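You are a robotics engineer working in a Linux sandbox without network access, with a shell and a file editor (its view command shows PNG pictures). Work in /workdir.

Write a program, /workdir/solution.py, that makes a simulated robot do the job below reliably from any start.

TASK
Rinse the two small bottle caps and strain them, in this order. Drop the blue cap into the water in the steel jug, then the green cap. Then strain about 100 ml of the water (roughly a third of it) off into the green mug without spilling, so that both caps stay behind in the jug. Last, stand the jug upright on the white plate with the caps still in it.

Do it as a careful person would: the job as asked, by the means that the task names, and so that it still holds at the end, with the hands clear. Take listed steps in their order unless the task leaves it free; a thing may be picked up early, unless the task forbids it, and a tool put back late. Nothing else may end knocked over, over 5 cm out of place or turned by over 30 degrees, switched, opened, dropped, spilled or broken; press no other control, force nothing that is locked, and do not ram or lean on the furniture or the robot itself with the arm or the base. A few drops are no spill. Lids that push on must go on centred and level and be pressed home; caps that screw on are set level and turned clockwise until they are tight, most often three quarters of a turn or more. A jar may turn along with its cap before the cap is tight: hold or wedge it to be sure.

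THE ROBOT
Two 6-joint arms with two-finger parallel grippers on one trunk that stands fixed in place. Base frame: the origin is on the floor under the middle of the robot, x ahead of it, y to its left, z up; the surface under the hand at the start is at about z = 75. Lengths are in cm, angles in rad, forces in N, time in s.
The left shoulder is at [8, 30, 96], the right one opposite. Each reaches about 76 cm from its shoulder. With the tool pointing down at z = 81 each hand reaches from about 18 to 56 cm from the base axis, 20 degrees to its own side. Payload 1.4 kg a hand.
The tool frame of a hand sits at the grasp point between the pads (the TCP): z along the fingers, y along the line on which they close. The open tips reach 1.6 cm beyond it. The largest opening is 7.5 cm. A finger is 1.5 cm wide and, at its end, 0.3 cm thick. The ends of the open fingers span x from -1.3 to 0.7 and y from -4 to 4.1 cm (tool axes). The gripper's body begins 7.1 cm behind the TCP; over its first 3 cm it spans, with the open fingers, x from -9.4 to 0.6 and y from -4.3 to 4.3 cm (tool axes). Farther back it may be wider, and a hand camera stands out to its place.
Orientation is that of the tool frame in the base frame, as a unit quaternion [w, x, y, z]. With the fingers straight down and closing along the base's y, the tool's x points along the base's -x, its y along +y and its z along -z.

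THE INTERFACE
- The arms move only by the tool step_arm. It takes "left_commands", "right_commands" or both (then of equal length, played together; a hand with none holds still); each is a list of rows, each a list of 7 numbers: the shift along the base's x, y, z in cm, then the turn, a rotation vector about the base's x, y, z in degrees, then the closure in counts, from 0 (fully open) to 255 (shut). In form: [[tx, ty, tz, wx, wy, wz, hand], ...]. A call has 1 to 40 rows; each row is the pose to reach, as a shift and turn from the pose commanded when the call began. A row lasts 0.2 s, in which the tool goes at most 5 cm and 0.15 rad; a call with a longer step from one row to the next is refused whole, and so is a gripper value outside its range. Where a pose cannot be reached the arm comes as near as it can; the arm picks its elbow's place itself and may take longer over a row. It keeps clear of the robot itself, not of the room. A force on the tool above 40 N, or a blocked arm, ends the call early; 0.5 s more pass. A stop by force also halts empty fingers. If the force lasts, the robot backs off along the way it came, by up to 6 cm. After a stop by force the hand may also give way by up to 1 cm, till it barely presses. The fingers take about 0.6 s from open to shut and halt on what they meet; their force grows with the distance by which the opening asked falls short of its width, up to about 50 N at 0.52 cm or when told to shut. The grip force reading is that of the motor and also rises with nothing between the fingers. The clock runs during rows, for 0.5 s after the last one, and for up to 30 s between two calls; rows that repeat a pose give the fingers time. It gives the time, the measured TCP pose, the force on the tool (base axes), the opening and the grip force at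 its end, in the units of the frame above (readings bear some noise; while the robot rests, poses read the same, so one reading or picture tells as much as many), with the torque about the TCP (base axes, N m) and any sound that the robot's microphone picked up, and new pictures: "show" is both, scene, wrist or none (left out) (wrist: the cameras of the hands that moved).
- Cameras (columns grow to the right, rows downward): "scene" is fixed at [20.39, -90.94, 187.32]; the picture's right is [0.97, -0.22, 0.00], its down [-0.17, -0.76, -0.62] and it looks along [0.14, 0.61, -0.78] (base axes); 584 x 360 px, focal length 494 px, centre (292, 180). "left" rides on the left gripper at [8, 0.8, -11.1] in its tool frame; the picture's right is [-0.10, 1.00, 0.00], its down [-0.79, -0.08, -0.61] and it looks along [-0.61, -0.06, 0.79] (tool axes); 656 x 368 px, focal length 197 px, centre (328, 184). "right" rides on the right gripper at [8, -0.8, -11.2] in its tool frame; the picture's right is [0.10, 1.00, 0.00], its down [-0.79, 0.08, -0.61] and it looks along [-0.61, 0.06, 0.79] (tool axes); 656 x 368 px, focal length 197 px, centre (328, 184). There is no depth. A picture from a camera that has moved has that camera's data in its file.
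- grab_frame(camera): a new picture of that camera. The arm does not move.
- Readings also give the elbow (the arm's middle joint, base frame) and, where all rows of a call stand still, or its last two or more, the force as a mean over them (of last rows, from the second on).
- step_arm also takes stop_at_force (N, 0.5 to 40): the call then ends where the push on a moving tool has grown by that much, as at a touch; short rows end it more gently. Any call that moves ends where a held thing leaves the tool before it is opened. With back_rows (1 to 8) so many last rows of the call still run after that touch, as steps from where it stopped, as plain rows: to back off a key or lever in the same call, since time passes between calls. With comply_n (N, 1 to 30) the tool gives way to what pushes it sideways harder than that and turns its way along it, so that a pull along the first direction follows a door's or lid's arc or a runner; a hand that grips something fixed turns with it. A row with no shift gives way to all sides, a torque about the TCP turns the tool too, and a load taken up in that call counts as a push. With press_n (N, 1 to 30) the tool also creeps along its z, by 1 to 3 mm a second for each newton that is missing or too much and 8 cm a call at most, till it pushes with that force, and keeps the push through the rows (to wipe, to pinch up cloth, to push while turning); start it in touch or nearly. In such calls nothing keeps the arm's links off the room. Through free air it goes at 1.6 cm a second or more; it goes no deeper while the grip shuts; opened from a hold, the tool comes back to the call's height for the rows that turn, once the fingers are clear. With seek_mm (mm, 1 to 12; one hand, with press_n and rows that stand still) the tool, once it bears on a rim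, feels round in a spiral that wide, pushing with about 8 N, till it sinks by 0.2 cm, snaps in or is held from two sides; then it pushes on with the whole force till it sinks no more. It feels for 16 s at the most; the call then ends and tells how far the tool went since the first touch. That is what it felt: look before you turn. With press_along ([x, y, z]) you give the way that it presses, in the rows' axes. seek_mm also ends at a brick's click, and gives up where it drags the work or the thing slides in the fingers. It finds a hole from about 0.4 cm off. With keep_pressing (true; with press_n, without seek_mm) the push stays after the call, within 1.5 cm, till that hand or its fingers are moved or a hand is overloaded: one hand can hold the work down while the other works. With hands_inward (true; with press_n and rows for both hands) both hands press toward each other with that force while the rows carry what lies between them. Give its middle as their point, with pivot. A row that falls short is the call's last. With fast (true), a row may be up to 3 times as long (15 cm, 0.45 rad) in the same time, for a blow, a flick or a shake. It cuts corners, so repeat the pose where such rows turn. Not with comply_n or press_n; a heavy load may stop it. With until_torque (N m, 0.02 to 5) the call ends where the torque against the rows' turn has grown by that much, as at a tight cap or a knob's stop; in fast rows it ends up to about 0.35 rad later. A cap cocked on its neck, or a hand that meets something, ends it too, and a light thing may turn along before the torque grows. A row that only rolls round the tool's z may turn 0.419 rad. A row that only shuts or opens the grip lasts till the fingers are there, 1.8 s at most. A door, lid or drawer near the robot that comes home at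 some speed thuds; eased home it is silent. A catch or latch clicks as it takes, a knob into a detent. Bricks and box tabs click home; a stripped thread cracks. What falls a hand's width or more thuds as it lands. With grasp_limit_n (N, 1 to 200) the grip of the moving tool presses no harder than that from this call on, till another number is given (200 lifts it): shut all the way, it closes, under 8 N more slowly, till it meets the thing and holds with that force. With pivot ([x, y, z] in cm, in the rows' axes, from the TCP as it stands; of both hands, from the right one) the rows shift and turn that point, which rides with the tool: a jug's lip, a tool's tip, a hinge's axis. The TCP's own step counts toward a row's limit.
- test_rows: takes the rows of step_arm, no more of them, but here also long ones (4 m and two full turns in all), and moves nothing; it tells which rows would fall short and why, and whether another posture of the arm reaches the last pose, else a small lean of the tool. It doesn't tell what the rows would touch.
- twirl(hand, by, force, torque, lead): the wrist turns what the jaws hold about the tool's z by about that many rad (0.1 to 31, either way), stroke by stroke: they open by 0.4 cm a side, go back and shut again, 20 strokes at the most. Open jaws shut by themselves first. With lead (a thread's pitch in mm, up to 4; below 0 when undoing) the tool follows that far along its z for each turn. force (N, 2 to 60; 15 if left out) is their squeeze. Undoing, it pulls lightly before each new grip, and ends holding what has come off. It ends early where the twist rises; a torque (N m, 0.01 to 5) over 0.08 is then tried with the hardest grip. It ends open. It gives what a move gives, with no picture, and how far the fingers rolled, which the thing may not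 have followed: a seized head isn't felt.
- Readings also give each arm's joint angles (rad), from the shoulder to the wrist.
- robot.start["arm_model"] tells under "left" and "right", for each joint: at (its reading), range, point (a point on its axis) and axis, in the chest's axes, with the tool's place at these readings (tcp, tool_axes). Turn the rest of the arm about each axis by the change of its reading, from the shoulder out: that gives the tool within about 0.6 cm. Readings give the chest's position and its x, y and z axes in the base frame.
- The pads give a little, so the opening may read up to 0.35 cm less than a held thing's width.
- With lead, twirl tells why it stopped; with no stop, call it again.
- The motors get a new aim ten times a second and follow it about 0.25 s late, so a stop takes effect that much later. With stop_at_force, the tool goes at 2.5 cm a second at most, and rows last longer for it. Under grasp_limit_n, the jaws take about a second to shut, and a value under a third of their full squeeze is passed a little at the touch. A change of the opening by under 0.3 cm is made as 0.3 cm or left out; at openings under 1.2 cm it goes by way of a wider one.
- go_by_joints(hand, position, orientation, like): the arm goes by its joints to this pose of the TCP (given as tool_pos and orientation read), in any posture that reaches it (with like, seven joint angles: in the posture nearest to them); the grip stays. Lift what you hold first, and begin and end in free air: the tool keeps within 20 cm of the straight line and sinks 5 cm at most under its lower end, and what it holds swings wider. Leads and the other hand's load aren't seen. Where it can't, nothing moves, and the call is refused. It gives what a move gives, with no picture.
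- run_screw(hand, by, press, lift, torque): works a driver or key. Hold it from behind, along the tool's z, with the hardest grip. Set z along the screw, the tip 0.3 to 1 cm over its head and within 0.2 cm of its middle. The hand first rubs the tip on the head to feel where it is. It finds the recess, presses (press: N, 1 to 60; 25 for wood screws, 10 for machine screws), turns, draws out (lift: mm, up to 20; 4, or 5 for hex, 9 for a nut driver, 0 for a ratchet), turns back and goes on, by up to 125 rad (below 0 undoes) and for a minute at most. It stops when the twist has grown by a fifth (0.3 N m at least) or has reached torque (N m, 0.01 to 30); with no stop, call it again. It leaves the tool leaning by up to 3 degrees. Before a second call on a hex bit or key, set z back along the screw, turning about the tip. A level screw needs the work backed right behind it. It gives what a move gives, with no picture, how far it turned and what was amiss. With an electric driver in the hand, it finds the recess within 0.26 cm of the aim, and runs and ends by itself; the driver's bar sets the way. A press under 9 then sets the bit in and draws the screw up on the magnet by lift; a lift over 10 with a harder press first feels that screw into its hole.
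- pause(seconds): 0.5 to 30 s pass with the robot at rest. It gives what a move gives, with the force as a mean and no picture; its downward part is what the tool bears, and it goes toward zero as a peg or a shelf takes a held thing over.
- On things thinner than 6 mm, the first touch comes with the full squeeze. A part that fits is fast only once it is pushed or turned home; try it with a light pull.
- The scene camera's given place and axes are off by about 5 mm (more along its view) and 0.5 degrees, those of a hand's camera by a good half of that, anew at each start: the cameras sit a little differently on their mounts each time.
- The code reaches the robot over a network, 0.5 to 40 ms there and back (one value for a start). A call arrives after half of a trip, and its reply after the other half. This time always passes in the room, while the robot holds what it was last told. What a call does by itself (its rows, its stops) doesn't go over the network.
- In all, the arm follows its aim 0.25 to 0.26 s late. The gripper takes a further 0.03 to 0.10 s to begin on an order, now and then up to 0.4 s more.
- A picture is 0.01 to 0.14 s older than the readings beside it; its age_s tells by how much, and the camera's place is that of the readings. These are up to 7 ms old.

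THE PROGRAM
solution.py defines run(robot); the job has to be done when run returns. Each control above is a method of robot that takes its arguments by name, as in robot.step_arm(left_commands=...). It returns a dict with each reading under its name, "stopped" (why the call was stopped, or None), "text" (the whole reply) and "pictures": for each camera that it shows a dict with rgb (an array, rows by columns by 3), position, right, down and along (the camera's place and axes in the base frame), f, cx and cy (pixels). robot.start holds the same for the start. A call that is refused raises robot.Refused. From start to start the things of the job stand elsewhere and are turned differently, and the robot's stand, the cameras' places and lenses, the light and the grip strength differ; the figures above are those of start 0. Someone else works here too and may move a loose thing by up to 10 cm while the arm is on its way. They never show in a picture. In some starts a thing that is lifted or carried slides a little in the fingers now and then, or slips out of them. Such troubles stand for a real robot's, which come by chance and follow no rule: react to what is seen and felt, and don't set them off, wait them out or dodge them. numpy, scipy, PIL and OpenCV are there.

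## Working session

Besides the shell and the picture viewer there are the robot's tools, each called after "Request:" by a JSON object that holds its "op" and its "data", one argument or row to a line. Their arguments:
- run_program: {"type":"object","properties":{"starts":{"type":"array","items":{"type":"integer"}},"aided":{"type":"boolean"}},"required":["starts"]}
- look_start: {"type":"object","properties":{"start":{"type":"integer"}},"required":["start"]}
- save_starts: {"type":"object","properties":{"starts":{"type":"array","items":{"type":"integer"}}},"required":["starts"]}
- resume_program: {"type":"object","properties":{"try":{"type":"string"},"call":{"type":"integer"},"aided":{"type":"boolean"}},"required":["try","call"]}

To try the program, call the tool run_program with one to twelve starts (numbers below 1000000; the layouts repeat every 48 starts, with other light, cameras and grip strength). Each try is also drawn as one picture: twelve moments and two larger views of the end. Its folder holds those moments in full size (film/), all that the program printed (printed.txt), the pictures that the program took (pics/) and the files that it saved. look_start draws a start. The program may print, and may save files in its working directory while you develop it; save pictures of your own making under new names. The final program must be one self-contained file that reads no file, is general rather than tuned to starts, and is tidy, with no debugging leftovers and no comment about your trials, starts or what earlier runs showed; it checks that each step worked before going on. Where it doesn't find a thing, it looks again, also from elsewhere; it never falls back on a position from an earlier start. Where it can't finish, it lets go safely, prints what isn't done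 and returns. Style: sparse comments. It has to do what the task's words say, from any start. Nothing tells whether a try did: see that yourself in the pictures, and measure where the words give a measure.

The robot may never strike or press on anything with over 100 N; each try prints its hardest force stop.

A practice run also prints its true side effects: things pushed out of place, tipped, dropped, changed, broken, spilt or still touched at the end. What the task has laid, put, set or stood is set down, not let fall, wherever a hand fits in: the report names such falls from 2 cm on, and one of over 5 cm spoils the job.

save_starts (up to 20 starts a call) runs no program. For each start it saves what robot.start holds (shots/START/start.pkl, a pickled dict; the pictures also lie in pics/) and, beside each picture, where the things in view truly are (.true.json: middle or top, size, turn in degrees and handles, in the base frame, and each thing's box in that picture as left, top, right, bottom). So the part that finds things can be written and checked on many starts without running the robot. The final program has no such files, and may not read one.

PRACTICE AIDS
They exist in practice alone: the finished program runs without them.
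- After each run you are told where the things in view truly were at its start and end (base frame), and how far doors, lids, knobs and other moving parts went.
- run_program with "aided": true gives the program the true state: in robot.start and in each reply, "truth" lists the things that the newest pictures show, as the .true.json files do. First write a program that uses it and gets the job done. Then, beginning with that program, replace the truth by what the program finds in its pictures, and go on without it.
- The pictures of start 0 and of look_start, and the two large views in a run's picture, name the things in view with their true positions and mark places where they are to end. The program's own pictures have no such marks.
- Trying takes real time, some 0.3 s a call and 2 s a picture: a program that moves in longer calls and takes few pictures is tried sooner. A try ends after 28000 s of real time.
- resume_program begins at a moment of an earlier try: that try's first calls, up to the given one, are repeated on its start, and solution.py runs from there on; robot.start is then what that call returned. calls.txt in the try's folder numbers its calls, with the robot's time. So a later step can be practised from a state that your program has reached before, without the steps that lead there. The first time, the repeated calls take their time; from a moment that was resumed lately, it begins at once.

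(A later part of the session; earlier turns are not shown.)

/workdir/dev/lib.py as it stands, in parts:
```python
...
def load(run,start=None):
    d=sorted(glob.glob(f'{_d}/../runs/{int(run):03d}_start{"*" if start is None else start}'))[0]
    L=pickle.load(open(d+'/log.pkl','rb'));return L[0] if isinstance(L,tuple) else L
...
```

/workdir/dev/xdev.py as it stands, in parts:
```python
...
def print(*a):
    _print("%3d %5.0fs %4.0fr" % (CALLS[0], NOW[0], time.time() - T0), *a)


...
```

Request:
{"op": "run_program", "data": {
  "starts": [0,3,7,8,13,20,30,31],
  "aided": true
}}

```text
start 0: the program ran to its end; ended at 169 s after 76 calls; force stops 0; side effects: none; picture: runs/021_start0/film.png
truly, at the start (base frame, cm): lid middle [32.0, -9.8, 75.6], turned -90.0 degrees; steel milk jug middle [37.1, -21.9, 80.5], turned -165.0 degrees; lid middle [26.0, -30.8, 75.5], turned -90.0 degrees; mug middle [43.5, -43.0, 79.7], turned -159.0 degrees; side plate middle [66.4, -1.0, 76.0], turned -140.0 degrees
truly, at the end (base frame, cm): steel milk jug middle [37.1, -21.9, 80.5], turned -165.0 degrees; lid middle [26.0, -30.8, 75.5], turned -90.0 degrees; mug middle [43.5, -43.0, 79.7], turned -159.0 degrees; side plate middle [66.4, -1.0, 76.0], turned -140.0 degrees
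 11s   25r    find [0] blue 0.79 [ 32.62 -10.07] [ 0.62 -0.27  0.  ]
  6    11s   25r    find [0] green 0.50 [ 47.51 -43.79] [ 21.51 -12.99   0.  ]
  6    11s   25r    find [0] mug 0.53 [ 45.56 -42.38] [ 0.34 -0.04 39.34]
  6    11s   25r    find [0] plate 0.93 [66.88 -1.33] [ 0.47 -0.33  0.  ]
  6    11s   25r    find [0] jug 0.84 [ 39.42 -21.44] [ 0.53 -0.02 -3.58]
 40   116s  243r    find [0] blue 0.79 [31.95 -9.44] [-0.05  0.36  0.  ]
 40   116s  243r    find [0] green 0.00 [ 34.82 -56.48] [  8.82 -25.68   0.  ]
 40   116s  243r    find [0] mug 0.53 [ 45.31 -41.86] [ 0.09  0.48 40.22]
 40   116s  243r    find [0] plate 0.93 [66.39 -0.11] [-0.01  0.89  0.  ]
 40   116s  243r    find [0] jug 0.85 [ 38.88 -20.84] [-0.01  0.58  4.71]
 40   116s  243r >> Cell  study jug
 42   121s  255r    find [18] jug 0.81 [ 38.98 -20.97] [ 0.1   0.45 -0.28]
 42   121s  255r >> Cell  study mug
 44   126s  267r    find [19] mug 0.49 [ 45.42 -41.88] [0.19 0.46 0.21]
 44   126s  267r >> Cell  study plate
 46   133s  282r    find [20] plate 0.79 [66.48 -0.27] [0.08 0.73 0.  ]
 46   133s  282r == dumped s1 at call 46
 47   133s  284r >> Cap blue pick
 51   141s  300r    find [23] blue 0.90 [32.02 -9.27] [0.02 0.53 0.  ]
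 53   144s  306r    find [24] blue 0.88 [32.03 -9.31] [0.03 0.49 0.  ]
 57   151s  318r    shut right 3.07 11.3
 58   153s  325r >> Cap blue drop
 61   155s  333r    near [26] jug 0.69 hidden 0.00 [-0.16  0.12] [-0.06  0.58 -0.28]
 67   163s  354r >> Cap blue in_jug
 67   163s  354r >> Cell  study jug
 69   167s  366r    find [27] jug 0.76 [ 38.81 -20.89] [-0.07  0.53 -0.96]
 69   167s  366r    inside [27] blue 4.1 [39.0, -21.7, 76.0]
 70   167s  369r >> Cap green pick
 70   167s  369r trouble: no room to grasp the green cap
 71   167s  371r >> Cap green pick
 71   167s  371r trouble: no room to grasp the green cap
 72   167s  373r >> Cap green pick
 72   167s  373r trouble: no room to grasp the green cap
 73   167s  374r >> Cap green pick
 73   167s  374r trouble: no room to grasp the green cap
 74   167s  376r >> Cap green pick
 74   167s  376r trouble: no room to grasp the green cap
 75   167s  378r >> Cap green pick
 75   167s  378r trouble: no room to grasp the green cap
 76   167s  380r >> Cap green pick
 76   167s  380r trouble: no room to grasp the green cap
 76   167s  380r gave up (no room to grasp the green cap); not done: drop the green cap into the jug, strain 100 ml into the mug, stand the jug on the plate
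 76   167s  380r == dumped s9 at call 76

start 3: the program ran to its end; ended at 534 s after 296 calls; force stops 0; side effects: none; picture: runs/021_start3/film.png
truly, at the start (base frame, cm): lid middle [48.0, 15.0, 75.6], turned -90.0 degrees; steel milk jug middle [54.9, -2.9, 80.5], turned -91.0 degrees; lid middle [42.0, -6.0, 75.5], turned -90.0 degrees; mug middle [58.3, -21.3, 79.7], turned -120.0 degrees; side plate middle [74.4, 14.2, 76.0], turned 65.0 degrees
truly, at the end (base frame, cm): steel milk jug middle [72.6, 14.3, 81.1], turned 167.0 degrees; mug middle [58.3, -21.3, 79.7], turned -120.0 degrees; side plate middle [74.4, 14.2, 76.0], turned 65.0 degrees
 1 [ 0.65 -0.06 -0.12]
243   440s 1683r >> Jug  set_down
244   441s 1689r    off right [0.37 0.08 0.74] 1.2 deg load 0.44
245   441s 1691r    hang 94 seen -0.1 droop 0.0 tilt 1.2 true 1 [ 0.66 -0.02 -0.03]
246   442s 1697r    off right [-0.22 -0.43 -0.36] 0.9 deg load 0.44
249   445s 1709r    off right [0.31 0.34 0.51] 1.1 deg load 0.44
252   452s 1738r    off right [-0.29 -0.03 -0.89] 2.0 deg load 0.00
253   454s 1742r    after set_down true [53.7, -6.9, 80.5] yaw 140.0 tilt 0 (call 253) | believed [54.58 -6.81 80.5 ] yaw 140 tilt 0.0 None
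253   454s 1742r >> Cell  study mug
255   461s 1764r    find [95] mug 0.54 [ 59.67 -19.8 ] [ 0.45 -0.1   0.7 ]
257   463s 1771r    near [96] mug 0.52 hidden 0.00 [ 0.11 -0.03] [ 0.56 -0.13  0.7 ]
257   463s 1771r    steps [96] peak 0.191 at 95 ml, from 1.0
259   468s 1780r    near [97] mug 0.43 hidden 0.00 [0.2  0.08] [ 0.65 -0.02  0.7 ]
259   468s 1780r    steps [97] peak 0.153 at 95 ml, from 1.0
259   468s 1780r MUG 95 kept 189 sum 284
259   468s 1780r about 95 ml are in the mug
259   468s 1780r >> Jug  serve
260   468s 1784r >> Cell  study jug
262   472s 1796r    find [99] jug 0.74 [55.88 -8.14] [ 0.76 -0.05 -0.29]
262   472s 1796r plan plate_options left handle lean 55 at 0 None 0.1s
263   480s 1813r >> Jug  take left
272   497s 1858r    shut left 1.19 56.7
273   499s 1867r    off left [-0.07  0.01 -0.85] 0.5 deg load 0.39
276   502s 1883r    hang 102 seen 0.0 droop 0.0 tilt 0.3 true 0 [ 0.63  0.11 -0.01]
276   502s 1883r >> Jug  carry
277   502s 1885r    hang 103 seen -0.0 droop 0.0 tilt 0.3 true 0 [ 0.63  0.11 -0.01]
278   504s 1894r    off left [ 0.2  -0.38  0.86] 1.2 deg load 0.39
279   504s 1896r    hang 104 seen -0.0 droop 0.0 tilt 1.2 true 1 [ 0.45  0.12 -0.07]
281   507s 1908r    hang 105 seen 0.0 droop 0.0 tilt 0.1 true 0 [ 0.38  0.15 -0.22]
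283   508s 1913r    hang 106 seen 0.0 droop 0.0 tilt 0.2 true 0 [ 0.38  0.09 -0.16]
284   508s 1914r >> Jug  set_down
286   510s 1922r    hang 108 seen 0.8 droop 0.0 tilt 0.5 true 0 [ 0.47  0.14 -0.11]
291   518s 1951r    off left [-0.17  0.19 -1.29] 0.9 deg load 0.00
292   520s 1954r    after set_down true [72.6, 14.3, 81.1] yaw 167.0 tilt 0 (call 292) | believed [73.1  14.65 81.1 ] yaw 167 tilt 0.0 None
292   520s 1954r >> Cell  study jug
294   526s 1967r    find [109] jug 0.82 [75.2 14. ] [0.8  0.12 2.47]
295   526s 1970r    moved? [109, 110] plate False near 0.91 hidden 0.00 [0. 0.] [ 0.51  0.03 -0.  ]
296   534s 1982r done
296   534s 1982r == dumped s9 at call 296

start 7: the program ran to its end; ended at 498 s after 259 calls; force stops 1, the hardest at 40 N; side effects: none; picture: runs/021_start7/film.png
truly, at the start (base frame, cm): lid middle [37.0, 3.1, 75.6], turned -90.0 degrees; steel milk jug middle [49.2, -10.9, 80.5], turned 26.0 degrees; lid middle [31.0, -17.9, 75.5], turned -90.0 degrees; mug middle [54.9, -33.5, 79.7], turned -15.0 degrees; side plate middle [67.1, 12.7, 76.0], turned -7.0 degrees
truly, at the end (base frame, cm): steel milk jug middle [65.4, 12.2, 81.1], turned -144.0 degrees; mug middle [54.9, -33.5, 79.7], turned -15.0 degrees; side plate middle [67.1, 12.7, 76.0], turned -7.0 degrees
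ang 83 seen 0.1 droop 0.0 tilt 0.5 true 1 [ 0.    0.17 -0.02]
208   390s 1516r    moved? [83, 84] mug False near 0.52 hidden 0.00 [0. 0.] [  0.15   0.15 149.67]
208   390s 1516r >> Jug  tip
208   390s 1516r tip az 60 skew -8 rise 0.0 water 240 keep 226
210   395s 1555r    hang 85 seen 0.4 droop 0.0 tilt 43.4 true 44 [-0.    0.17  0.04]
212   397s 1571r    hang 86 seen 0.4 droop 0.0 tilt 49.6 true 50 [ 0.04  0.2  -0.03]
213   397s 1573r    moved? [86, 87] mug False near 0.52 hidden 0.00 [0. 0.] [  0.15   0.15 149.67]
215   399s 1591r    hang 88 seen 0.4 droop 0.0 tilt 54.8 true 55 [0.05 0.22 0.04]
218   404s 1614r    hang 89 seen 0.4 droop 0.0 tilt 57.8 true 58 [-0.02  0.2   0.03]
221   410s 1652r    hang 90 seen 0.4 droop 0.0 tilt 20.5 true 21 [0.04 0.13 0.11]
225   415s 1674r    hang 91 seen 0.0 droop 0.0 tilt 0.2 true 0 [-0.    0.25 -0.02]
225   415s 1674r >> Jug  measure
228   426s 1707r    near [92] mug 0.57 hidden 0.00 [0.02 0.12] [  0.17   0.27 149.67]
228   426s 1707r    steps [92] peak 0.152 at 87 ml, from 1.0
230   430s 1720r    near [93] mug 0.53 hidden 0.00 [-0.02  0.02] [  0.14   0.16 149.67]
230   430s 1720r    steps [93] peak 0.110 at 95 ml, from 1.0
230   430s 1720r MUG 90 kept 228 sum 318
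230   430s 1720r about 90 ml are in the mug
230   430s 1720r >> Jug  serve
231   430s 1725r plan plate_options right handle lean 55 at 0 None 0.2s
233   443s 1773r >> Jug  carry
234   443s 1774r    hang 95 seen 0.0 droop 0.0 tilt 0.2 true 0 [ 0.03  0.18 -0.  ]
236   448s 1804r    hang 96 seen 3.3 droop 3.3 tilt 3.4 true 3 [-0.07 -0.01 -0.02]
238   452s 1819r    hang 97 seen 3.1 droop 3.3 tilt 0.1 true 1 [-0.09 -0.06 -0.11]
240   455s 1832r    hang 98 seen 3.1 droop 3.3 tilt 0.8 true 1 [ 0.08 -0.28 -0.05]
242   459s 1851r    hang 99 seen 3.2 droop 3.3 tilt 0.3 true 1 [ 0.18 -0.26 -0.1 ]
243   459s 1852r    hang 100 seen 3.2 droop 3.3 tilt 0.3 true 1 [ 0.18 -0.26 -0.1 ]
244   459s 1854r >> Jug  set_down
245   461s 1860r    off right [-0.24 -0.13 -0.75] 1.3 deg load 0.39
246   461s 1861r    hang 102 seen 3.4 droop 3.3 tilt 1.3 true 1 [ 0.24 -0.28 -0.03]
254   473s 1904r    after set_down true [65.4, 12.2, 81.1] yaw -144.0 tilt 0 (call 254) | believed [65.59 11.75 81.1 ] yaw -145 tilt 0.0 None
254   473s 1904r >> Cell  study jug
257   488s 1932r    find [103] jug 0.76 [67.06 13.34] [ 0.17  0.06 -0.54]
258   488s 1935r    moved? [103, 104] plate False near 0.67 hidden 0.00 [0. 0.] [0.01 0.11 0.  ]
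259   498s 1948r done
259   498s 1948r == dumped s9 at call 259

start 8: the program ran to its end; ended at 407 s after 216 calls; force stops 0; side effects: none; picture: runs/021_start8/film.png
truly, at the start (base frame, cm): lid middle [37.0, 31.7, 75.6], turned -90.0 degrees; steel milk jug middle [46.3, 21.6, 80.5], turned -73.0 degrees; lid middle [31.0, 10.7, 75.5], turned -90.0 degrees; mug middle [48.1, 3.0, 79.7], turned -162.0 degrees; side plate middle [57.3, 43.2, 76.0], turned -78.0 degrees
truly, at the end (base frame, cm): steel milk jug middle [55.9, 42.7, 81.1], turned -167.0 degrees; mug middle [48.1, 3.0, 79.7], turned -162.0 degrees; side plate middle [57.3, 43.2, 76.0], turned -78.0 degrees
255r    hang 67 seen 0.4 droop 0.0 tilt 0.8 true 1 [ 0.38 -0.28 -0.14]
173   329s 1261r    hang 68 seen 0.4 droop 0.0 tilt 0.2 true 0 [ 0.4  -0.29 -0.12]
174   329s 1263r    hang 69 seen 0.3 droop 0.0 tilt 0.2 true 0 [ 0.4  -0.29 -0.12]
175   329s 1264r    moved? [69, 70] mug False near 0.58 hidden 0.00 [0. 0.] [ 0.14 -0.49  0.58]
175   329s 1264r >> Jug  tip
175   329s 1264r tip az -60 skew 12 rise 0.0 water 241 keep 189
177   334s 1313r    hang 71 seen 0.1 droop 0.0 tilt 43.3 true 43 [ 0.3  -0.21  0.11]
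179   336s 1331r    hang 72 seen 0.1 droop 0.0 tilt 49.8 true 50 [ 0.3  -0.22  0.11]
180   336s 1333r    moved? [72, 73] mug False near 0.57 hidden 0.00 [0. 0.] [ 0.14 -0.49  0.58]
182   339s 1369r    hang 74 seen 0.1 droop 0.0 tilt 58.7 true 59 [ 0.34 -0.3   0.09]
185   344s 1421r    hang 75 seen 0.1 droop 0.0 tilt 62.2 true 62 [ 0.29 -0.42  0.15]
188   350s 1473r    hang 76 seen 0.2 droop 0.0 tilt 19.9 true 20 [ 0.26 -0.15 -0.14]
190   353s 1496r    hang 77 seen 0.3 droop 0.0 tilt 0.3 true 0 [ 0.34 -0.22 -0.12]
190   353s 1496r >> Jug  measure
192   360s 1533r    near [78] mug 0.44 hidden 0.00 [0.09 0.02] [ 0.23 -0.48  0.58]
192   360s 1533r    steps [78] peak 0.192 at 105 ml, from 1.0
194   365s 1553r    near [79] mug 0.26 hidden 0.00 [-0.02  0.03] [ 0.12 -0.46  0.58]
194   365s 1553r    steps [79] peak 0.245 at 99 ml, from 1.0
194   365s 1553r MUG 102 kept 187 sum 289
194   365s 1553r about 102 ml are in the mug
194   365s 1553r >> Jug  serve
195   365s 1558r plan plate_options left handle lean 65 at 0 None 0.2s
196   374s 1585r >> Jug  carry
197   374s 1586r    hang 81 seen 0.5 droop 0.0 tilt 0.2 true 0 [ 0.34 -0.34 -0.07]
199   377s 1600r    hang 82 seen 0.3 droop 0.0 tilt 0.5 true 1 [ 0.18 -0.4  -0.2 ]
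200   380s 1611r    off left [0.14 0.31 0.64] 1.2 deg load 0.48
201   380s 1612r    hang 83 seen 0.3 droop 0.0 tilt 1.1 true 1 [ 0.11 -0.54 -0.19]
203   381s 1615r    hang 84 seen 0.3 droop 0.0 tilt 0.3 true 0 [ 0.17 -0.64 -0.22]
204   381s 1616r >> Jug  set_down
206   383s 1622r    hang 86 seen 0.3 droop 0.0 tilt 0.6 true 1 [ 0.14 -0.5  -0.2 ]
212   392s 1644r    after set_down true [55.9, 42.7, 81.1] yaw -167.0 tilt 0 (call 212) | believed [56.08 42.22 81.1 ] yaw -166 tilt 0.0 None
212   392s 1644r >> Cell  study jug
214   400s 1654r    find [87] jug 0.76 [58.2  42.67] [ 0.5  -0.44 -0.21]
215   400s 1657r    moved? [87, 88] plate False near 0.75 hidden 0.00 [0. 0.] [ 0.58 -0.54  0.  ]
216   407s 1664r done
216   407s 1664r == dumped s9 at call 216

start 13: the program ran to its end; ended at 502 s after 255 calls; force stops 0; side effects: none; picture: runs/021_start13/film.png
truly, at the start (base frame, cm): lid middle [43.3, 20.0, 75.6], turned -90.0 degrees; steel milk jug middle [51.9, 3.4, 80.5], turned 110.0 degrees; lid middle [37.3, -1.0, 75.5], turned -90.0 degrees; mug middle [56.9, -12.7, 79.7], turned -118.0 degrees; side plate middle [73.1, 29.0, 76.0], turned -33.0 degrees
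truly, at the end (base frame, cm): steel milk jug middle [71.4, 29.4, 81.1], turned -180.0 degrees; mug middle [56.9, -12.7, 79.7], turned -118.0 degrees; side plate middle [73.1, 29.0, 76.0], turned -33.0 degrees
 0.47 hidden 0.00 [0.09 0.17] [-0.33  0.54  0.55]
201   397s 1626r    steps [79] peak 0.138 at 111 ml, from 1.0
203   402s 1647r    near [80] mug 0.44 hidden 0.00 [-0.19  0.11] [-0.61  0.47  0.55]
203   402s 1647r    steps [80] peak 0.141 at 101 ml, from 1.0
203   402s 1647r MUG 107 kept 182 sum 289
203   402s 1647r about 107 ml are in the mug
203   402s 1647r >> Jug  serve
204   402s 1652r plan plate_options right handle lean 65 at 0 (array([48.,  0.]), 160) 0.3s
205   411s 1678r >> Jug  carry
206   411s 1679r    hang 82 seen -0.0 droop 0.0 tilt 0.2 true 1 [-0.46  0.65 -0.15]
208   413s 1687r    hang 83 seen -0.1 droop 0.0 tilt 1.0 true 1 [-0.58  0.63 -0.13]
210   414s 1691r    hang 84 seen -0.0 droop 0.0 tilt 0.2 true 1 [-0.59  0.65 -0.11]
211   414s 1692r >> Jug  set_down
212   416s 1697r    off right [0.05 0.06 0.64] 0.3 deg load 0.48
213   416s 1698r    hang 86 seen -0.1 droop 0.0 tilt 0.3 true 0 [-0.58  0.6  -0.15]
218   425s 1726r    off right [-0.09 -0.16 -0.85] 1.3 deg load 0.00
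219   426s 1728r    after set_down true [46.8, 0.1, 80.5] yaw 159.0 tilt 0 (call 219) | believed [46.26  0.63 80.5 ] yaw 160 tilt 0.0 None
220   426s 1730r >> Cell  study jug
223   437s 1759r    find [88] jug 0.75 [48.16 -0.11] [-0.37  0.45  1.46]
223   437s 1759r plan plate_options left handle lean 55 at 0 None 0.2s
224   447s 1784r >> Jug  take left
232   463s 1830r    shut left 1.2 59.9
235   467s 1848r    hang 91 seen 0.0 droop 0.0 tilt 0.2 true 0 [-0.6   0.44 -0.06]
235   467s 1848r >> Jug  carry
236   467s 1850r    hang 92 seen 0.1 droop 0.0 tilt 0.2 true 0 [-0.6   0.44 -0.06]
238   471s 1866r    hang 93 seen -0.1 droop 0.0 tilt 0.3 true 1 [-0.71  0.7  -0.07]
240   474s 1881r    hang 94 seen -0.1 droop 0.0 tilt 0.5 true 1 [-0.94  0.6  -0.07]
241   474s 1882r    hang 95 seen -0.1 droop 0.0 tilt 0.5 true 1 [-0.94  0.6  -0.07]
242   474s 1883r >> Jug  set_down
244   476s 1890r    hang 97 seen 0.6 droop 0.0 tilt 0.8 true 0 [-0.96  0.75 -0.16]
250   485s 1928r    off left [-0.2  -0.05 -0.86] 0.7 deg load 0.00
251   487s 1930r    after set_down true [71.4, 29.4, 81.1] yaw -180.0 tilt 0 (call 251) | believed [70.48 29.88 81.1 ] yaw 180 tilt 0.0 None
251   487s 1930r >> Cell  study jug
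253   493s 1944r    look 98 left shift [-0.24  0.26 -0.56]
253   493s 1945r    find [98] jug 0.64 [75.23 30.67] [ 1.98  1.27 -1.37]
254   493s 1947r    moved? [98, 99] plate False near 0.81 hidden 0.00 [0. 0.] [-0.77  0.88  0.  ]
255   502s 1960r done
255   502s 1960r == dumped s9 at call 255

start 20: the program ran to its end; ended at 523 s after 291 calls; force stops 0; side effects: none; picture: runs/021_start20/film.png
truly, at the start (base frame, cm): lid middle [51.9, 10.0, 75.6], turned -90.0 degrees; steel milk jug middle [62.2, -5.7, 80.5], turned -107.0 degrees; lid middle [45.9, -11.0, 75.5], turned -90.0 degrees; mug middle [69.5, -23.4, 79.7], turned 32.0 degrees; side plate middle [82.8, 26.0, 76.0], turned 156.0 degrees
truly, at the end (base frame, cm): steel milk jug middle [82.2, 25.9, 81.1], turned 176.0 degrees; mug middle [69.5, -23.4, 79.7], turned 32.0 degrees; side plate middle [82.8, 26.0, 76.0], turned 156.0 degrees
 peak 0.180 at 105 ml, from 1.0
221   410s 1690r MUG 110 kept 169 sum 279
221   410s 1690r about 110 ml are in the mug
221   410s 1690r >> Jug  serve
222   410s 1693r >> Cell  study jug
224   414s 1700r    find [90] jug 0.75 [ 59.75 -15.42] [-0.7  -0.88 -0.66]
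224   414s 1700r plan plate_options right handle lean 55 at 0 (array([ 60., -12.]), 180) 0.2s
224   414s 1700r >> Jug  take right
232   429s 1732r    shut right 1.19 53.0
235   433s 1750r    hang 93 seen 0.0 droop 0.0 tilt 0.3 true 0 [-0.67 -0.88  0.17]
235   433s 1750r >> Jug  carry
236   433s 1751r    hang 94 seen 0.0 droop 0.0 tilt 0.3 true 0 [-0.67 -0.88  0.17]
238   436s 1763r    hang 95 seen 0.1 droop 0.0 tilt 0.9 true 1 [-0.63 -0.78  0.17]
240   437s 1767r    hang 96 seen 0.1 droop 0.0 tilt 0.4 true 0 [-0.63 -0.78  0.11]
241   437s 1768r >> Jug  set_down
243   438s 1776r    hang 98 seen 0.7 droop 0.0 tilt 0.1 true 0 [-0.55 -0.68  0.16]
249   448s 1810r    after set_down true [58.8, -11.4, 80.5] yaw -180.0 tilt 0 (call 249) | believed [ 58.15 -12.    80.5 ] yaw 180 tilt 0.0 None
250   448s 1812r >> Cell  study jug
252   455s 1831r    find [100] jug 0.82 [ 59.94 -12.12] [-0.71 -0.72 -0.42]
252   455s 1831r plan plate_options left handle lean 65 at 0 None 0.1s
253   463s 1846r >> Jug  take left
264   482s 1897r    shut left 1.24 52.8
265   484s 1905r    off left [-0.06  0.29 -1.07] 1.1 deg load 0.37
270   489s 1928r    hang 103 seen 0.0 droop 0.0 tilt 0.1 true 0 [-0.7  -0.53 -0.13]
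270   489s 1928r >> Jug  carry
271   489s 1930r    hang 104 seen -0.0 droop 0.0 tilt 0.1 true 0 [-0.7  -0.53 -0.13]
272   492s 1948r    off left [0.27 0.17 0.99] 0.8 deg load 0.37
273   492s 1950r    hang 105 seen 0.6 droop 0.0 tilt 0.4 true 1 [-0.64 -0.69 -0.2 ]
275   496s 1967r    hang 106 seen 1.9 droop 1.9 tilt 2.0 true 2 [-0.45 -0.96 -0.37]
278   497s 1977r    hang 107 seen 1.8 droop 1.9 tilt 0.2 true 1 [-0.44 -0.81 -0.43]
279   497s 1979r >> Jug  set_down
281   499s 1986r    hang 109 seen 14.7 droop 14.7 tilt 13.5 true 0 [-1.17 -0.81 -1.54]
284   504s 2013r    off left [-0.48  0.15 -1.6 ] 2.1 deg load 0.00
287   510s 2030r    after set_down true [82.2, 25.9, 81.1] yaw 176.0 tilt 0 (call 287) | believed [80.92 25.06 81.1 ] yaw 176 tilt 0.0 None
287   510s 2030r >> Cell  study jug
289   515s 2043r    find [110] jug 0.81 [84.72 24.75] [ 0.67 -1.02 -0.54]
290   515s 2045r    moved? [110, 111] plate False near 0.76 hidden 0.00 [0. 0.] [-0.03 -1.06 -0.  ]
291   523s 2055r done
291   523s 2055r == dumped s9 at call 291

start 30: the program ran to its end; ended at 538 s after 297 calls; force stops 0; side effects: none; picture: runs/021_start30/film.png
truly, at the start (base frame, cm): lid middle [54.1, 10.0, 75.6], turned -90.0 degrees; steel milk jug middle [59.8, -2.1, 80.5], turned 109.0 degrees; lid middle [48.1, -11.0, 75.5], turned -90.0 degrees; mug middle [66.9, -26.5, 79.7], turned -70.0 degrees; side plate middle [77.9, 7.5, 76.0], turned 0.0 degrees
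truly, at the end (base frame, cm): steel milk jug middle [76.2, 7.9, 81.1], turned 162.0 degrees; mug middle [66.9, -26.5, 79.7], turned -70.0 degrees; side plate middle [77.9, 7.5, 76.0], turned 0.0 degrees
right [-0.02 -0.15 -0.64] 1.0 deg load 0.46
246   445s 1694r    hang 100 seen 0.3 droop 0.0 tilt 1.0 true 1 [ 0.17 -0.16 -0.1 ]
248   446s 1700r    hang 101 seen 0.3 droop 0.0 tilt 0.3 true 1 [ 0.21 -0.25 -0.14]
248   446s 1700r >> Jug  set_down
249   447s 1706r    off right [0.33 0.16 0.96] 0.9 deg load 0.46
250   447s 1707r    hang 102 seen 0.3 droop 0.0 tilt 0.9 true 1 [ 0.22 -0.34 -0.13]
257   458s 1751r    off right [-0.16 -0.25 -1.14] 1.1 deg load 0.00
258   460s 1754r    after set_down true [58.4, -10.5, 80.5] yaw 141.0 tilt 0 (call 258) | believed [ 58.58 -10.81  80.5 ] yaw 140 tilt 0.0 None
258   460s 1754r >> Cell  study mug
260   464s 1766r    find [103] mug 0.52 [ 66.56 -25.11] [  0.3   -0.35 140.42]
262   467s 1773r    near [104] mug 0.45 hidden 0.00 [0.05 0.03] [  0.34  -0.32 140.42]
262   467s 1773r    steps [104] peak 0.160 at 111 ml, from 1.0
264   476s 1797r    near [105] mug 0.42 hidden 0.00 [-0.08 -0.14] [  0.22  -0.49 140.42]
264   476s 1797r    steps [105] peak 0.143 at 109 ml, from 1.0
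264   476s 1797r MUG 110 kept 170 sum 280
264   476s 1797r about 110 ml are in the mug
264   476s 1797r >> Jug  serve
265   476s 1801r >> Cell  study jug
267   480s 1814r    find [107] jug 0.69 [ 60.05 -11.98] [ 0.21 -0.32  1.09]
267   480s 1814r plan plate_options left handle lean 65 at 0 None 0.1s
268   490s 1840r >> Jug  take left
277   506s 1892r    shut left 1.24 53.3
278   508s 1902r    off left [-0.17  0.12 -0.92] 0.7 deg load 0.37
280   510s 1914r    hang 110 seen 0.0 droop 0.0 tilt 0.2 true 0 [ 0.45 -0.13  0.03]
280   510s 1914r >> Jug  carry
281   510s 1916r    hang 111 seen -0.1 droop 0.0 tilt 0.2 true 0 [ 0.45 -0.13  0.03]
282   514s 1934r    off left [0.08 0.01 1.12] 1.1 deg load 0.37
283   514s 1935r    hang 112 seen -0.5 droop 0.0 tilt 1.1 true 1 [ 0.52 -0.25 -0.01]
285   515s 1941r    hang 113 seen -0.5 droop 0.0 tilt 0.1 true 0 [ 0.51 -0.3  -0.1 ]
286   515s 1943r >> Jug  set_down
288   517s 1952r    hang 115 seen -0.3 droop 0.0 tilt 0.8 true 1 [ 0.51 -0.15 -0.09]
292   525s 1982r    off left [-0.01 -0.06 -0.94] 0.8 deg load 0.00
293   526s 1984r    after set_down true [76.2, 7.9, 81.1] yaw 162.0 tilt 0 (call 293) | believed [76.64  7.65 81.1 ] yaw 162 tilt 0.0 None
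293   526s 1984r >> Cell  study jug
295   529s 1992r    find [116] jug 0.94 [78.94  6.38] [ 0.98 -0.95 -0.09]
296   529s 1994r    moved? [116, 117] plate False near 0.70 hidden 0.02 [0. 0.] [ 0.51 -0.41  0.  ]
297   538s 2004r done
297   538s 2004r == dumped s9 at call 297

start 31: the program ran to its end; ended at 345 s after 221 calls; force stops 0; side effects: milk jug is still touched; picture: runs/021_start31/film.png
truly, at the start (base frame, cm): lid middle [37.0, 2.3, 75.6], turned -90.0 degrees; steel milk jug middle [47.0, -12.1, 80.5], turned 117.0 degrees; lid middle [31.0, -18.7, 75.5], turned -90.0 degrees; mug middle [54.7, -31.4, 79.7], turned -55.0 degrees; side plate middle [51.9, 18.5, 76.0], turned -171.0 degrees
truly, at the end (base frame, cm): steel milk jug middle [46.4, -9.6, 80.5], turned 140.0 degrees; mug middle [54.7, -31.4, 79.7], turned -55.0 degrees; side plate middle [51.9, 18.5, 76.0], turned -171.0 degrees
r    hang 82 seen None droop 0.0 tilt 4.4 true 0 [-0.82 -0.2   1.52]
202   329s 1081r >> Jug  carry
203   329s 1084r    hang 83 seen None droop 0.0 tilt 4.4 true 0 [-0.82 -0.2   1.52]
204   331s 1090r    off left [-0.78  0.84 -1.4 ] 2.1 deg load 0.48
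205   331s 1092r    hang 84 seen None droop 0.0 tilt 2.1 true 2 [-0.6  -0.27  1.76]
206   332s 1097r    off left [-0.56  0.6  -1.05] 2.2 deg load 0.48
207   333s 1103r    off left [-0.42  0.6  -0.94] 2.1 deg load 0.48
208   335s 1112r    [ None stopped in row 3 (left hand): the arm was blocked; the commanded pose is now the measured one ]
208   335s 1112r trouble: the left arm was stopped: stopped in row 3 (left hand): the arm was blocked; the commanded pose is now the measured one
208   335s 1112r >> Jug  put_down
209   335s 1114r    hang 85 seen None droop 0.0 tilt 4.7 true 0 [-0.9  -0.2   1.46]
209   335s 1114r >> Jug  carry
210   335s 1117r    hang 86 seen None droop 0.0 tilt 4.7 true 0 [-0.9  -0.2   1.46]
211   336s 1123r    off left [-0.81  0.78 -1.38] 2.0 deg load 0.48
212   336s 1125r    hang 87 seen None droop 0.0 tilt 2.0 true 2 [-0.63 -0.33  1.79]
213   338s 1131r    off left [-0.4   0.67 -0.97] 2.3 deg load 0.48
214   339s 1138r    [ None stopped in row 3 (left hand): the arm was blocked; the commanded pose is now the measured one ]
214   339s 1138r trouble: the left arm was stopped: stopped in row 3 (left hand): the arm was blocked; the commanded pose is now the measured one
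214   339s 1138r >> Jug  put_down
215   339s 1139r    hang 88 seen None droop 0.0 tilt 4.4 true 1 [-0.81 -0.21  1.52]
215   339s 1140r >> Jug  carry
216   339s 1142r    hang 89 seen None droop 0.0 tilt 4.4 true 1 [-0.81 -0.21  1.52]
217   341s 1149r    off left [-0.77  0.82 -1.38] 2.0 deg load 0.48
218   341s 1150r    hang 90 seen None droop 0.0 tilt 2.0 true 1 [-0.69 -0.28  1.89]
219   342s 1156r    off left [-0.42  0.58 -0.92] 2.2 deg load 0.48
220   344s 1161r    off left [-0.41  0.56 -0.9 ] 2.1 deg load 0.48
221   345s 1169r    [ None stopped in row 3 (left hand): the arm was blocked; the commanded pose is now the measured one ]
221   345s 1169r trouble: the left arm was stopped: stopped in row 3 (left hand): the arm was blocked; the commanded pose is now the measured one
221   345s 1169r gave up (the left arm was stopped: stopped in row 3 (left hand): the arm was blocked; the commanded pose is now the measured one); not done: strain 100 ml into the mug, stand the jug on the plate
221   345s 1169r == dumped s9 at call 221
```

```bash
cd /workdir; grep -h "trouble\|MUG\|\[ \(None\|[a-z]\)\|^.*tip az\|plan \|TRUTH" runs/021_start{3,7,8,13,20,30}/printed.txt | cut -c1-190; echo; grep -n "" runs/021_start31/printed.txt | sed -n 28,125p | cut -c1-190
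```

```text
102   236s  526r plan pour_options right rim lean 35 at -101 (array([56.,  0.]), -120) 1.7s
136   289s  736r plan pour_options right handle lean 65 at 0 None 1.5s
156   324s  862r tip az -70 skew 16 rise 0.0 water 338 keep 243
198   382s 1357r MUG 41 kept 243 sum 284
201   387s 1376r plan pour_options right handle lean 55 at 0 None 1.2s
218   409s 1462r tip az -80 skew 20 rise 0.0 water 243 keep 187
259   468s 1780r MUG 95 kept 189 sum 284
262   472s 1796r plan plate_options left handle lean 55 at 0 None 0.1s
 98   227s  471r plan pour_options right rim lean 20 at 69 (array([ 48., -12.]), 140) 1.5s
127   267s  779r plan pour_options right handle lean 65 at 0 None 1.3s
148   297s  901r tip az -20 skew 0 rise 0.0 water 338 keep 243
178   336s 1299r    [ None stopped in row 1 (right hand): the force on the tool passed its limit at 40 N (the readings are from after the stop); the commanded pose is now the measured one ]
186   356s 1378r MUG 85 kept 240 sum 326
189   359s 1393r plan pour_options right handle lean 55 at 0 None 1.2s
208   390s 1516r tip az 60 skew -8 rise 0.0 water 240 keep 226
230   430s 1720r MUG 90 kept 228 sum 318
231   430s 1725r plan plate_options right handle lean 55 at 0 None 0.2s
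 95   208s  444r plan pour_options left rim lean 20 at -101 (array([48., 24.]), -120) 1.2s
121   244s  634r plan pour_options left handle lean 65 at 0 None 1.0s
143   277s  775r tip az -60 skew 8 rise 0.0 water 338 keep 243
166   317s 1191r MUG 44 kept 241 sum 286
167   317s 1200r plan pour_options left handle lean 65 at 0 None 1.0s
175   329s 1264r tip az -60 skew 12 rise 0.0 water 241 keep 189
194   365s 1553r MUG 102 kept 187 sum 289
195   365s 1558r plan plate_options left handle lean 65 at 0 None 0.2s
101   227s  503r plan pour_options left handle lean 55 at 0 (array([52.,  4.]), 160) 2.0s
129   273s  723r plan pour_options right handle lean 65 at 0 None 1.5s
154   312s  861r tip az -60 skew 12 rise 0.0 water 338 keep 243
175   351s 1262r MUG 43 kept 239 sum 281
176   351s 1270r plan pour_options right handle lean 65 at 0 None 1.4s
183   363s 1341r tip az -70 skew 16 rise 0.0 water 239 keep 184
203   402s 1647r MUG 107 kept 182 sum 289
204   402s 1652r plan plate_options right handle lean 65 at 0 (array([48.,  0.]), 160) 0.3s
223   437s 1759r plan plate_options left handle lean 55 at 0 None 0.2s
 99   233s  501r plan pour_options right handle lean 65 at 0 None 1.7s
119   261s  662r tip az -70 skew 24 rise 0.0 water 338 keep 243
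158   317s 1136r MUG 27 kept 242 sum 269
161   322s 1155r plan pour_options right handle lean 65 at 0 None 1.2s
181   350s 1296r tip az 60 skew -28 rise 0.0 water 242 keep 172
221   410s 1690r MUG 110 kept 169 sum 279
224   414s 1700r plan plate_options right handle lean 55 at 0 (array([ 60., -12.]), 180) 0.2s
252   455s 1831r plan plate_options left handle lean 65 at 0 None 0.1s
 65   166s  318r trouble: the left arm cannot reach that far
 99   226s  479r plan pour_options left handle lean 55 at 0 (array([60., -4.]), 160) 1.8s
131   288s  722r plan pour_options right handle lean 65 at 0 None 1.7s
153   318s  850r plan pour_options right handle lean 65 at 0 None 1.9s
160   323s  884r tip az 70 skew -24 rise 0.0 water 338 keep 243
200   382s 1334r MUG 25 kept 242 sum 266
203   386s 1350r plan pour_options right handle lean 55 at 0 None 1.2s
221   413s 1456r tip az -80 skew 28 rise 0.0 water 242 keep 170
264   476s 1797r MUG 110 kept 170 sum 280
267   480s 1814r plan plate_options left handle lean 65 at 0 None 0.1s

28: 69   176s  352r >> Cap green pick
29: 73   184s  371r    find [30] green 0.89 [ 29.9  -19.14] [-1.1  -0.44  0.  ]
30: 75   187s  378r    find [31] green 0.91 [ 29.92 -19.07] [-1.08 -0.37  0.  ]
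31: 79   194s  393r    shut right 2.65 14.7
32: 80   197s  399r >> Cap green drop
33: 83   201s  413r    near [33] jug 0.74 hidden 0.00 [ 0.08 -0.11] [-1.09 -0.52  0.5 ]
34: 91   211s  436r >> Cap green in_jug
35: 91   211s  436r >> Cell  study jug
36: 93   215s  449r    find [34] jug 0.69 [ 46.59 -14.16] [-1.25 -0.41  3.62]
37: 93   215s  449r    inside [34] green 4.3 [47.7, -14.2, 77.2]
38: 93   215s  449r == dumped s2 at call 93
39: 93   215s  449r >> Jug  strain
40: 94   215s  454r >> Cell  study jug
41: 96   218s  464r    find [36] jug 0.77 [ 46.75 -14.25] [-1.09 -0.5  -0.84]
42: 96   218s  466r plan pour_options left handle lean 55 at 0 (array([ 48., -16.]), 140) 1.5s
43: 97   227s  490r >> Jug  take left
44:107   243s  564r    shut left 1.25 49.8
45:108   246s  580r    [ None stopped in row 9 (left hand): the arm was blocked; the commanded pose is now the measured one ]
46:108   246s  580r trouble: the left arm was stopped: stopped in row 9 (left hand): the arm was blocked; the commanded pose is now the measured one
47:108   246s  580r >> Jug  put_down
48:109   246s  581r    hang 39 seen 0.0 droop 0.0 tilt 1.7 true 1 [-0.98 -0.14 -0.49]
49:109   246s  581r >> Jug  carry
50:110   246s  584r    hang 40 seen 0.0 droop 0.0 tilt 1.7 true 1 [-0.98 -0.14 -0.49]
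51:111   248s  592r    off left [-0.93  0.68 -1.6 ] 2.6 deg load 0.48
52:112   248s  593r    hang 41 seen None droop 0.0 tilt 2.6 true 0 [-0.7  -0.44  1.73]
53:113   249s  600r    off left [-0.82  0.79 -1.57] 2.8 deg load 0.48
54:114   251s  608r    off left [-0.51  0.9  -1.21] 2.8 deg load 0.48
55:115   252s  620r    [ None stopped in row 3 (left hand): the arm was blocked; the commanded pose is now the measured one ]
56:115   252s  620r trouble: the left arm was stopped: stopped in row 3 (left hand): the arm was blocked; the commanded pose is now the measured one
57:115   252s  620r >> Jug  strain
58:116   252s  624r plan pour_options left handle lean 55 at 0 (array([ 48., -12.]), 140) 1.8s
59:116   252s  624r >> Jug  carry
60:117   252s  637r    hang 43 seen None droop 0.0 tilt 4.7 true 0 [-0.76 -0.28  1.53]
61:118   256s  648r    off left [-0.35  0.92 -1.39] 2.6 deg load 0.48
62:119   256s  650r    hang 44 seen None droop 0.0 tilt 2.5 true 2 [-0.64 -0.45  1.79]
63:120   257s  659r    off left [-0.49  0.64 -1.17] 2.4 deg load 0.48
64:121   259s  672r    [ None stopped in row 3 (left hand): the arm was blocked; the commanded pose is now the measured one ]
65:121   259s  672r trouble: the left arm was stopped: stopped in row 3 (left hand): the arm was blocked; the commanded pose is now the measured one
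66:121   259s  672r >> Jug  put_down
67:122   259s  674r    hang 45 seen None droop 0.0 tilt 4.0 true 0 [-0.78 -0.26  1.49]
68:122   259s  674r >> Jug  carry
69:123   259s  677r    hang 46 seen None droop 0.0 tilt 4.0 true 0 [-0.78 -0.26  1.49]
70:124   260s  684r    off left [-1.08  0.58 -1.55] 2.2 deg load 0.48
71:125   260s  686r    hang 47 seen None droop 0.0 tilt 2.2 true 1 [-0.62 -0.36  1.71]
72:126   262s  693r    off left [-0.61  0.79 -1.26] 3.0 deg load 0.48
73:127   264s  703r    [ None stopped in row 4 (left hand): the arm was blocked; the commanded pose is now the measured one ]
74:127   264s  703r trouble: the left arm was stopped: stopped in row 4 (left hand): the arm was blocked; the commanded pose is now the measured one
75:127   264s  703r >> Jug  strain
76:128   264s  706r plan pour_options left handle lean 55 at 0 (array([ 48., -12.]), 140) 1.7s
77:128   264s  706r >> Jug  carry
78:129   264s  714r    hang 49 seen None droop 0.0 tilt 4.7 true 0 [-0.75 -0.16  1.43]
79:130   267s  721r    off left [-0.67  1.   -1.43] 2.3 deg load 0.48
80:131   267s  722r    hang 50 seen None droop 0.0 tilt 2.3 true 1 [-0.68 -0.49  1.82]
81:132   268s  729r    off left [-0.54  0.85 -1.19] 2.7 deg load 0.48
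82:133   269s  734r    off left [-0.73  0.53 -1.05] 2.8 deg load 0.48
83:134   271s  743r    [ None stopped in row 3 (left hand): the arm was blocked; the commanded pose is now the measured one ]
84:134   271s  743r trouble: the left arm was stopped: stopped in row 3 (left hand): the arm was blocked; the commanded pose is now the measured one
85:134   271s  743r >> Jug  put_down
86:135   271s  744r    hang 51 seen None droop 0.0 tilt 4.1 true 0 [-0.66 -0.27  1.61]
87:135   271s  745r >> Jug  carry
88:136   271s  747r    hang 52 seen None droop 0.0 tilt 4.1 true 0 [-0.66 -0.27  1.61]
89:137   272s  753r    off left [-0.89  0.68 -1.45] 2.2 deg load 0.48
90:138   272s  755r    hang 53 seen None droop 0.0 tilt 2.2 true 1 [-0.53 -0.35  1.81]
91:139   274s  761r    off left [-0.52  0.75 -1.09] 2.7 deg load 0.48
92:140   275s  770r    [ None stopped in row 3 (left hand): the arm was blocked; the commanded pose is now the measured one ]
93:140   275s  770r trouble: the left arm was stopped: stopped in row 3 (left hand): the arm was blocked; the commanded pose is now the measured one
94:140   275s  770r >> Jug  strain
95:141   275s  773r plan pour_options left handle lean 55 at 0 (array([ 48., -12.]), 140) 1.8s
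96:141   275s  773r >> Jug  carry
97:142   275s  783r    hang 55 seen None droop 0.0 tilt 4.6 true 0 [-0.79 -0.13  1.42]
98:143   279s  789r    off left [-0.82  0.72 -1.35] 2.2 deg load 0.48
99:144   279s  790r    hang 56 seen None droop 0.0 tilt 2.1 true 2 [-0.65 -0.51  1.81]
100:145   280s  797r    off left [-0.53  0.81 -1.15] 2.7 deg load 0.48
101:146   282s  805r    [ None stopped in row 3 (left hand): the arm was blocked; the commanded pose is now the measured one ]
102:146   282s  805r trouble: the left arm was stopped: stopped in row 3 (left hand): the arm was blocked; the commanded pose is now the measured one
103:146   282s  805r >> Jug  put_down
104:147   282s  807r    hang 57 seen None droop 0.0 tilt 4.6 true 0 [-0.88 -0.28  1.47]
105:147   282s  807r >> Jug  carry
106:148   282s  810r    hang 58 seen None droop 0.0 tilt 4.6 true 0 [-0.88 -0.28  1.47]
107:149   283s  817r    off left [-0.76  0.93 -1.43] 2.4 deg load 0.48
108:150   283s  819r    hang 59 seen None droop 0.0 tilt 2.4 true 2 [-0.6  -0.29  1.71]
109:151   284s  826r    off left [-0.63  0.77 -1.15] 2.8 deg load 0.48
110:152   286s  832r    off left [-0.63  0.64 -1.07] 2.5 deg load 0.48
111:154   287s  840r    hang 60 seen None droop 0.0 tilt 0.5 true 1 [-0.56 -0.46  1.93]
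112:154   287s  840r >> Jug  set_down
113:155   289s  850r    [ None stopped in row 4 (left hand): the arm was blocked; the commanded pose is now the measured one ]
114:155   289s  850r trouble: the left arm was stopped: stopped in row 4 (left hand): the arm was blocked; the commanded pose is now the measured one
115:155   289s  850r >> Jug  strain
116:156   289s  853r plan pour_options left handle lean 55 at 0 (array([ 48., -12.]), 140) 1.7s
117:156   289s  853r >> Jug  carry
118:157   289s  861r    hang 62 seen None droop 0.0 tilt 0.3 true 0 [-0.66 -0.37  1.7 ]
119:158   292s  867r    off left [-0.7   0.61 -1.38] 3.0 deg load 0.48
120:159   292s  868r    hang 63 seen None droop 0.0 tilt 3.0 true 1 [-0.63 -0.3   1.81]
121:160   293s  876r    off left [-0.69  0.79 -1.14] 2.7 deg load 0.48
122:161   294s  881r    off left [-0.49  0.83 -1.03] 2.5 deg load 0.48
123:162   296s  891r    [ None stopped in row 3 (left hand): the arm was blocked; the commanded pose is now the measured one ]
124:162   296s  891r trouble: the left arm was stopped: stopped in row 3 (left hand): the arm was blocked; the commanded pose is now the measured one
125:162   296s  891r >> Jug  put_down
```

```bash
cd /workdir; cat dev/v.py dev/t60.py; sed -n 100,120p runs/021_start31/calls.txt | cut -c1-200; python3 - <<'E'
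import sys;sys.path.insert(0,'dev')
from lib import *
L,M=pickle.load(open('runs/021_start31/log.pkl','rb'))
for m in M:
    if 100<=m['call']<=116: print(m['call'],m['arm'],'q',np.degrees(m['q']),'cmd-q',None if m['cmd'] is None else np.degrees(m['cmd']-m['q']),m['force'],m['width'],round(m['load'],2))
E
python3 dev/v.py 21:31 "[37,38,39,41,42,43]" 2
```

```text
import sys;sys.path.insert(0,'dev')
from lib import *
L=load(*sys.argv[1].split(':'))
sel=eval(sys.argv[2]) if len(sys.argv)>2 else range(len(L))
mont([np.clip(view(L[i]).rgb*1.3,0,255).astype(np.uint8) for i in sel],int(sys.argv[3]) if len(sys.argv)>3 else 3,'dev/v.png',[f"{i} {L[i]['tag']} call {L[i]['calls']}" for i in sel])
import sys;sys.path.insert(0,'dev')
from lib import *
ims=[];lab=[]
run,st=map(int,sys.argv[1].split(':'));L=load(run,st)
for i in eval(sys.argv[2]):
    e=L[i];v=view(e)
    im=np.clip(v.rgb*1.15,0,255).astype(np.uint8)[0:230,220:450];im=cv2.resize(im,None,fx=2,fy=2,interpolation=cv2.INTER_CUBIC)
    ims.append(im[::-1,::-1].copy());lab.append('%d:%d t%s'%(st,i,e['truth']['jug']['tilt']))
mont(ims,int(sys.argv[3]),'dev/v.png',lab)
100 236.8 s step_arm
101 236.9 s grab_frame
102 236.9 s grab_frame
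103 239.1 s step_arm
104 240.0 s step_arm
105 240.9 s step_arm
106 241.8 s step_arm
107 243.3 s step_arm
108 246.1 s step_arm
109 246.1 s grab_frame
110 246.4 s grab_frame
111 248.0 s step_arm
112 248.0 s grab_frame
113 249.3 s step_arm
114 250.7 s step_arm
115 252.3 s step_arm
116 252.3 s grab_frame
117 254.2 s grab_frame
118 255.9 s step_arm
119 255.9 s grab_frame
120 257.3 s step_arm
100 left q [ 39.88  33.   111.38 -19.88  71.79 -22.92] cmd-q [ 0.61  0.78  0.31 -0.23  0.95  0.3 ] [1.3, -0.3, 1.6] 5.5 0.0
103 left q [ 42.4   42.91 102.5  -21.77  74.08 -20.91] cmd-q [ 0.37  0.96 -1.01  0.28  0.48  0.06] [-2.4, 2.5, 1.7] 5.5 0.0
104 left q [ 42.11  43.09 101.53 -21.43  73.63 -21.08] cmd-q [ 0.07  0.96 -0.77  0.71 -0.16 -0.4 ] [-3.3, 3.0, 1.7] 5.5 0.0
105 left q [ 42.11  43.09 101.81 -21.72  73.51 -21.08] cmd-q [-0.15  0.95 -0.32  1.06 -0.08 -0.52] [-0.2, -1.8, 1.4] 5.5 0.0
106 left q [ 41.83  43.09 101.81 -20.91  73.28 -21.43] cmd-q [-0.07  0.93 -0.46  0.6   0.46 -0.26] [-1.3, 1.4, 1.7] 5.5 0.0
107 left q [ 41.71  43.09 101.81 -21.03  73.4  -21.31] cmd-q [ 0.05  0.93 -0.46  0.72  0.35 -0.37] [-1.5, 0.6, 0.6] 1.25 0.0
108 left q [ 42.    42.8  101.18 -19.42  74.2  -20.91] cmd-q [ 0.25 -3.14 -2.05 -6.07 -0.65 -0.51] [-0.5, -0.1, -0.5] 1.25 0.48
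111 left q [ 39.82  37.18 104.79 -16.5   74.08 -20.63] cmd-q [ 0.21 -3.77 -3.36 -6.76  0.03  0.06] [0.2, -1.6, -4.7] 1.44 0.48
113 left q [ 39.82  37.13 104.62 -16.1   74.6  -20.28] cmd-q [ 0.33 -4.13 -5.05 -8.28  0.19  0.03] [0.9, -0.8, -5.8] 1.44 0.48
114 left q [ 39.82  36.78 104.22 -15.53  75.29 -20.11] cmd-q [  0.57  -3.98  -6.38 -10.    -0.41  -0.15] [-0.4, 0.2, -7.7] 1.44 0.48
115 left q [ 40.11  36.73 104.11 -13.41  75.69 -20.  ] cmd-q [  0.6   -3.67  -7.68 -13.88  -2.2   -0.44] [-1.3, 0.6, -0.5] 1.44 0.48
```

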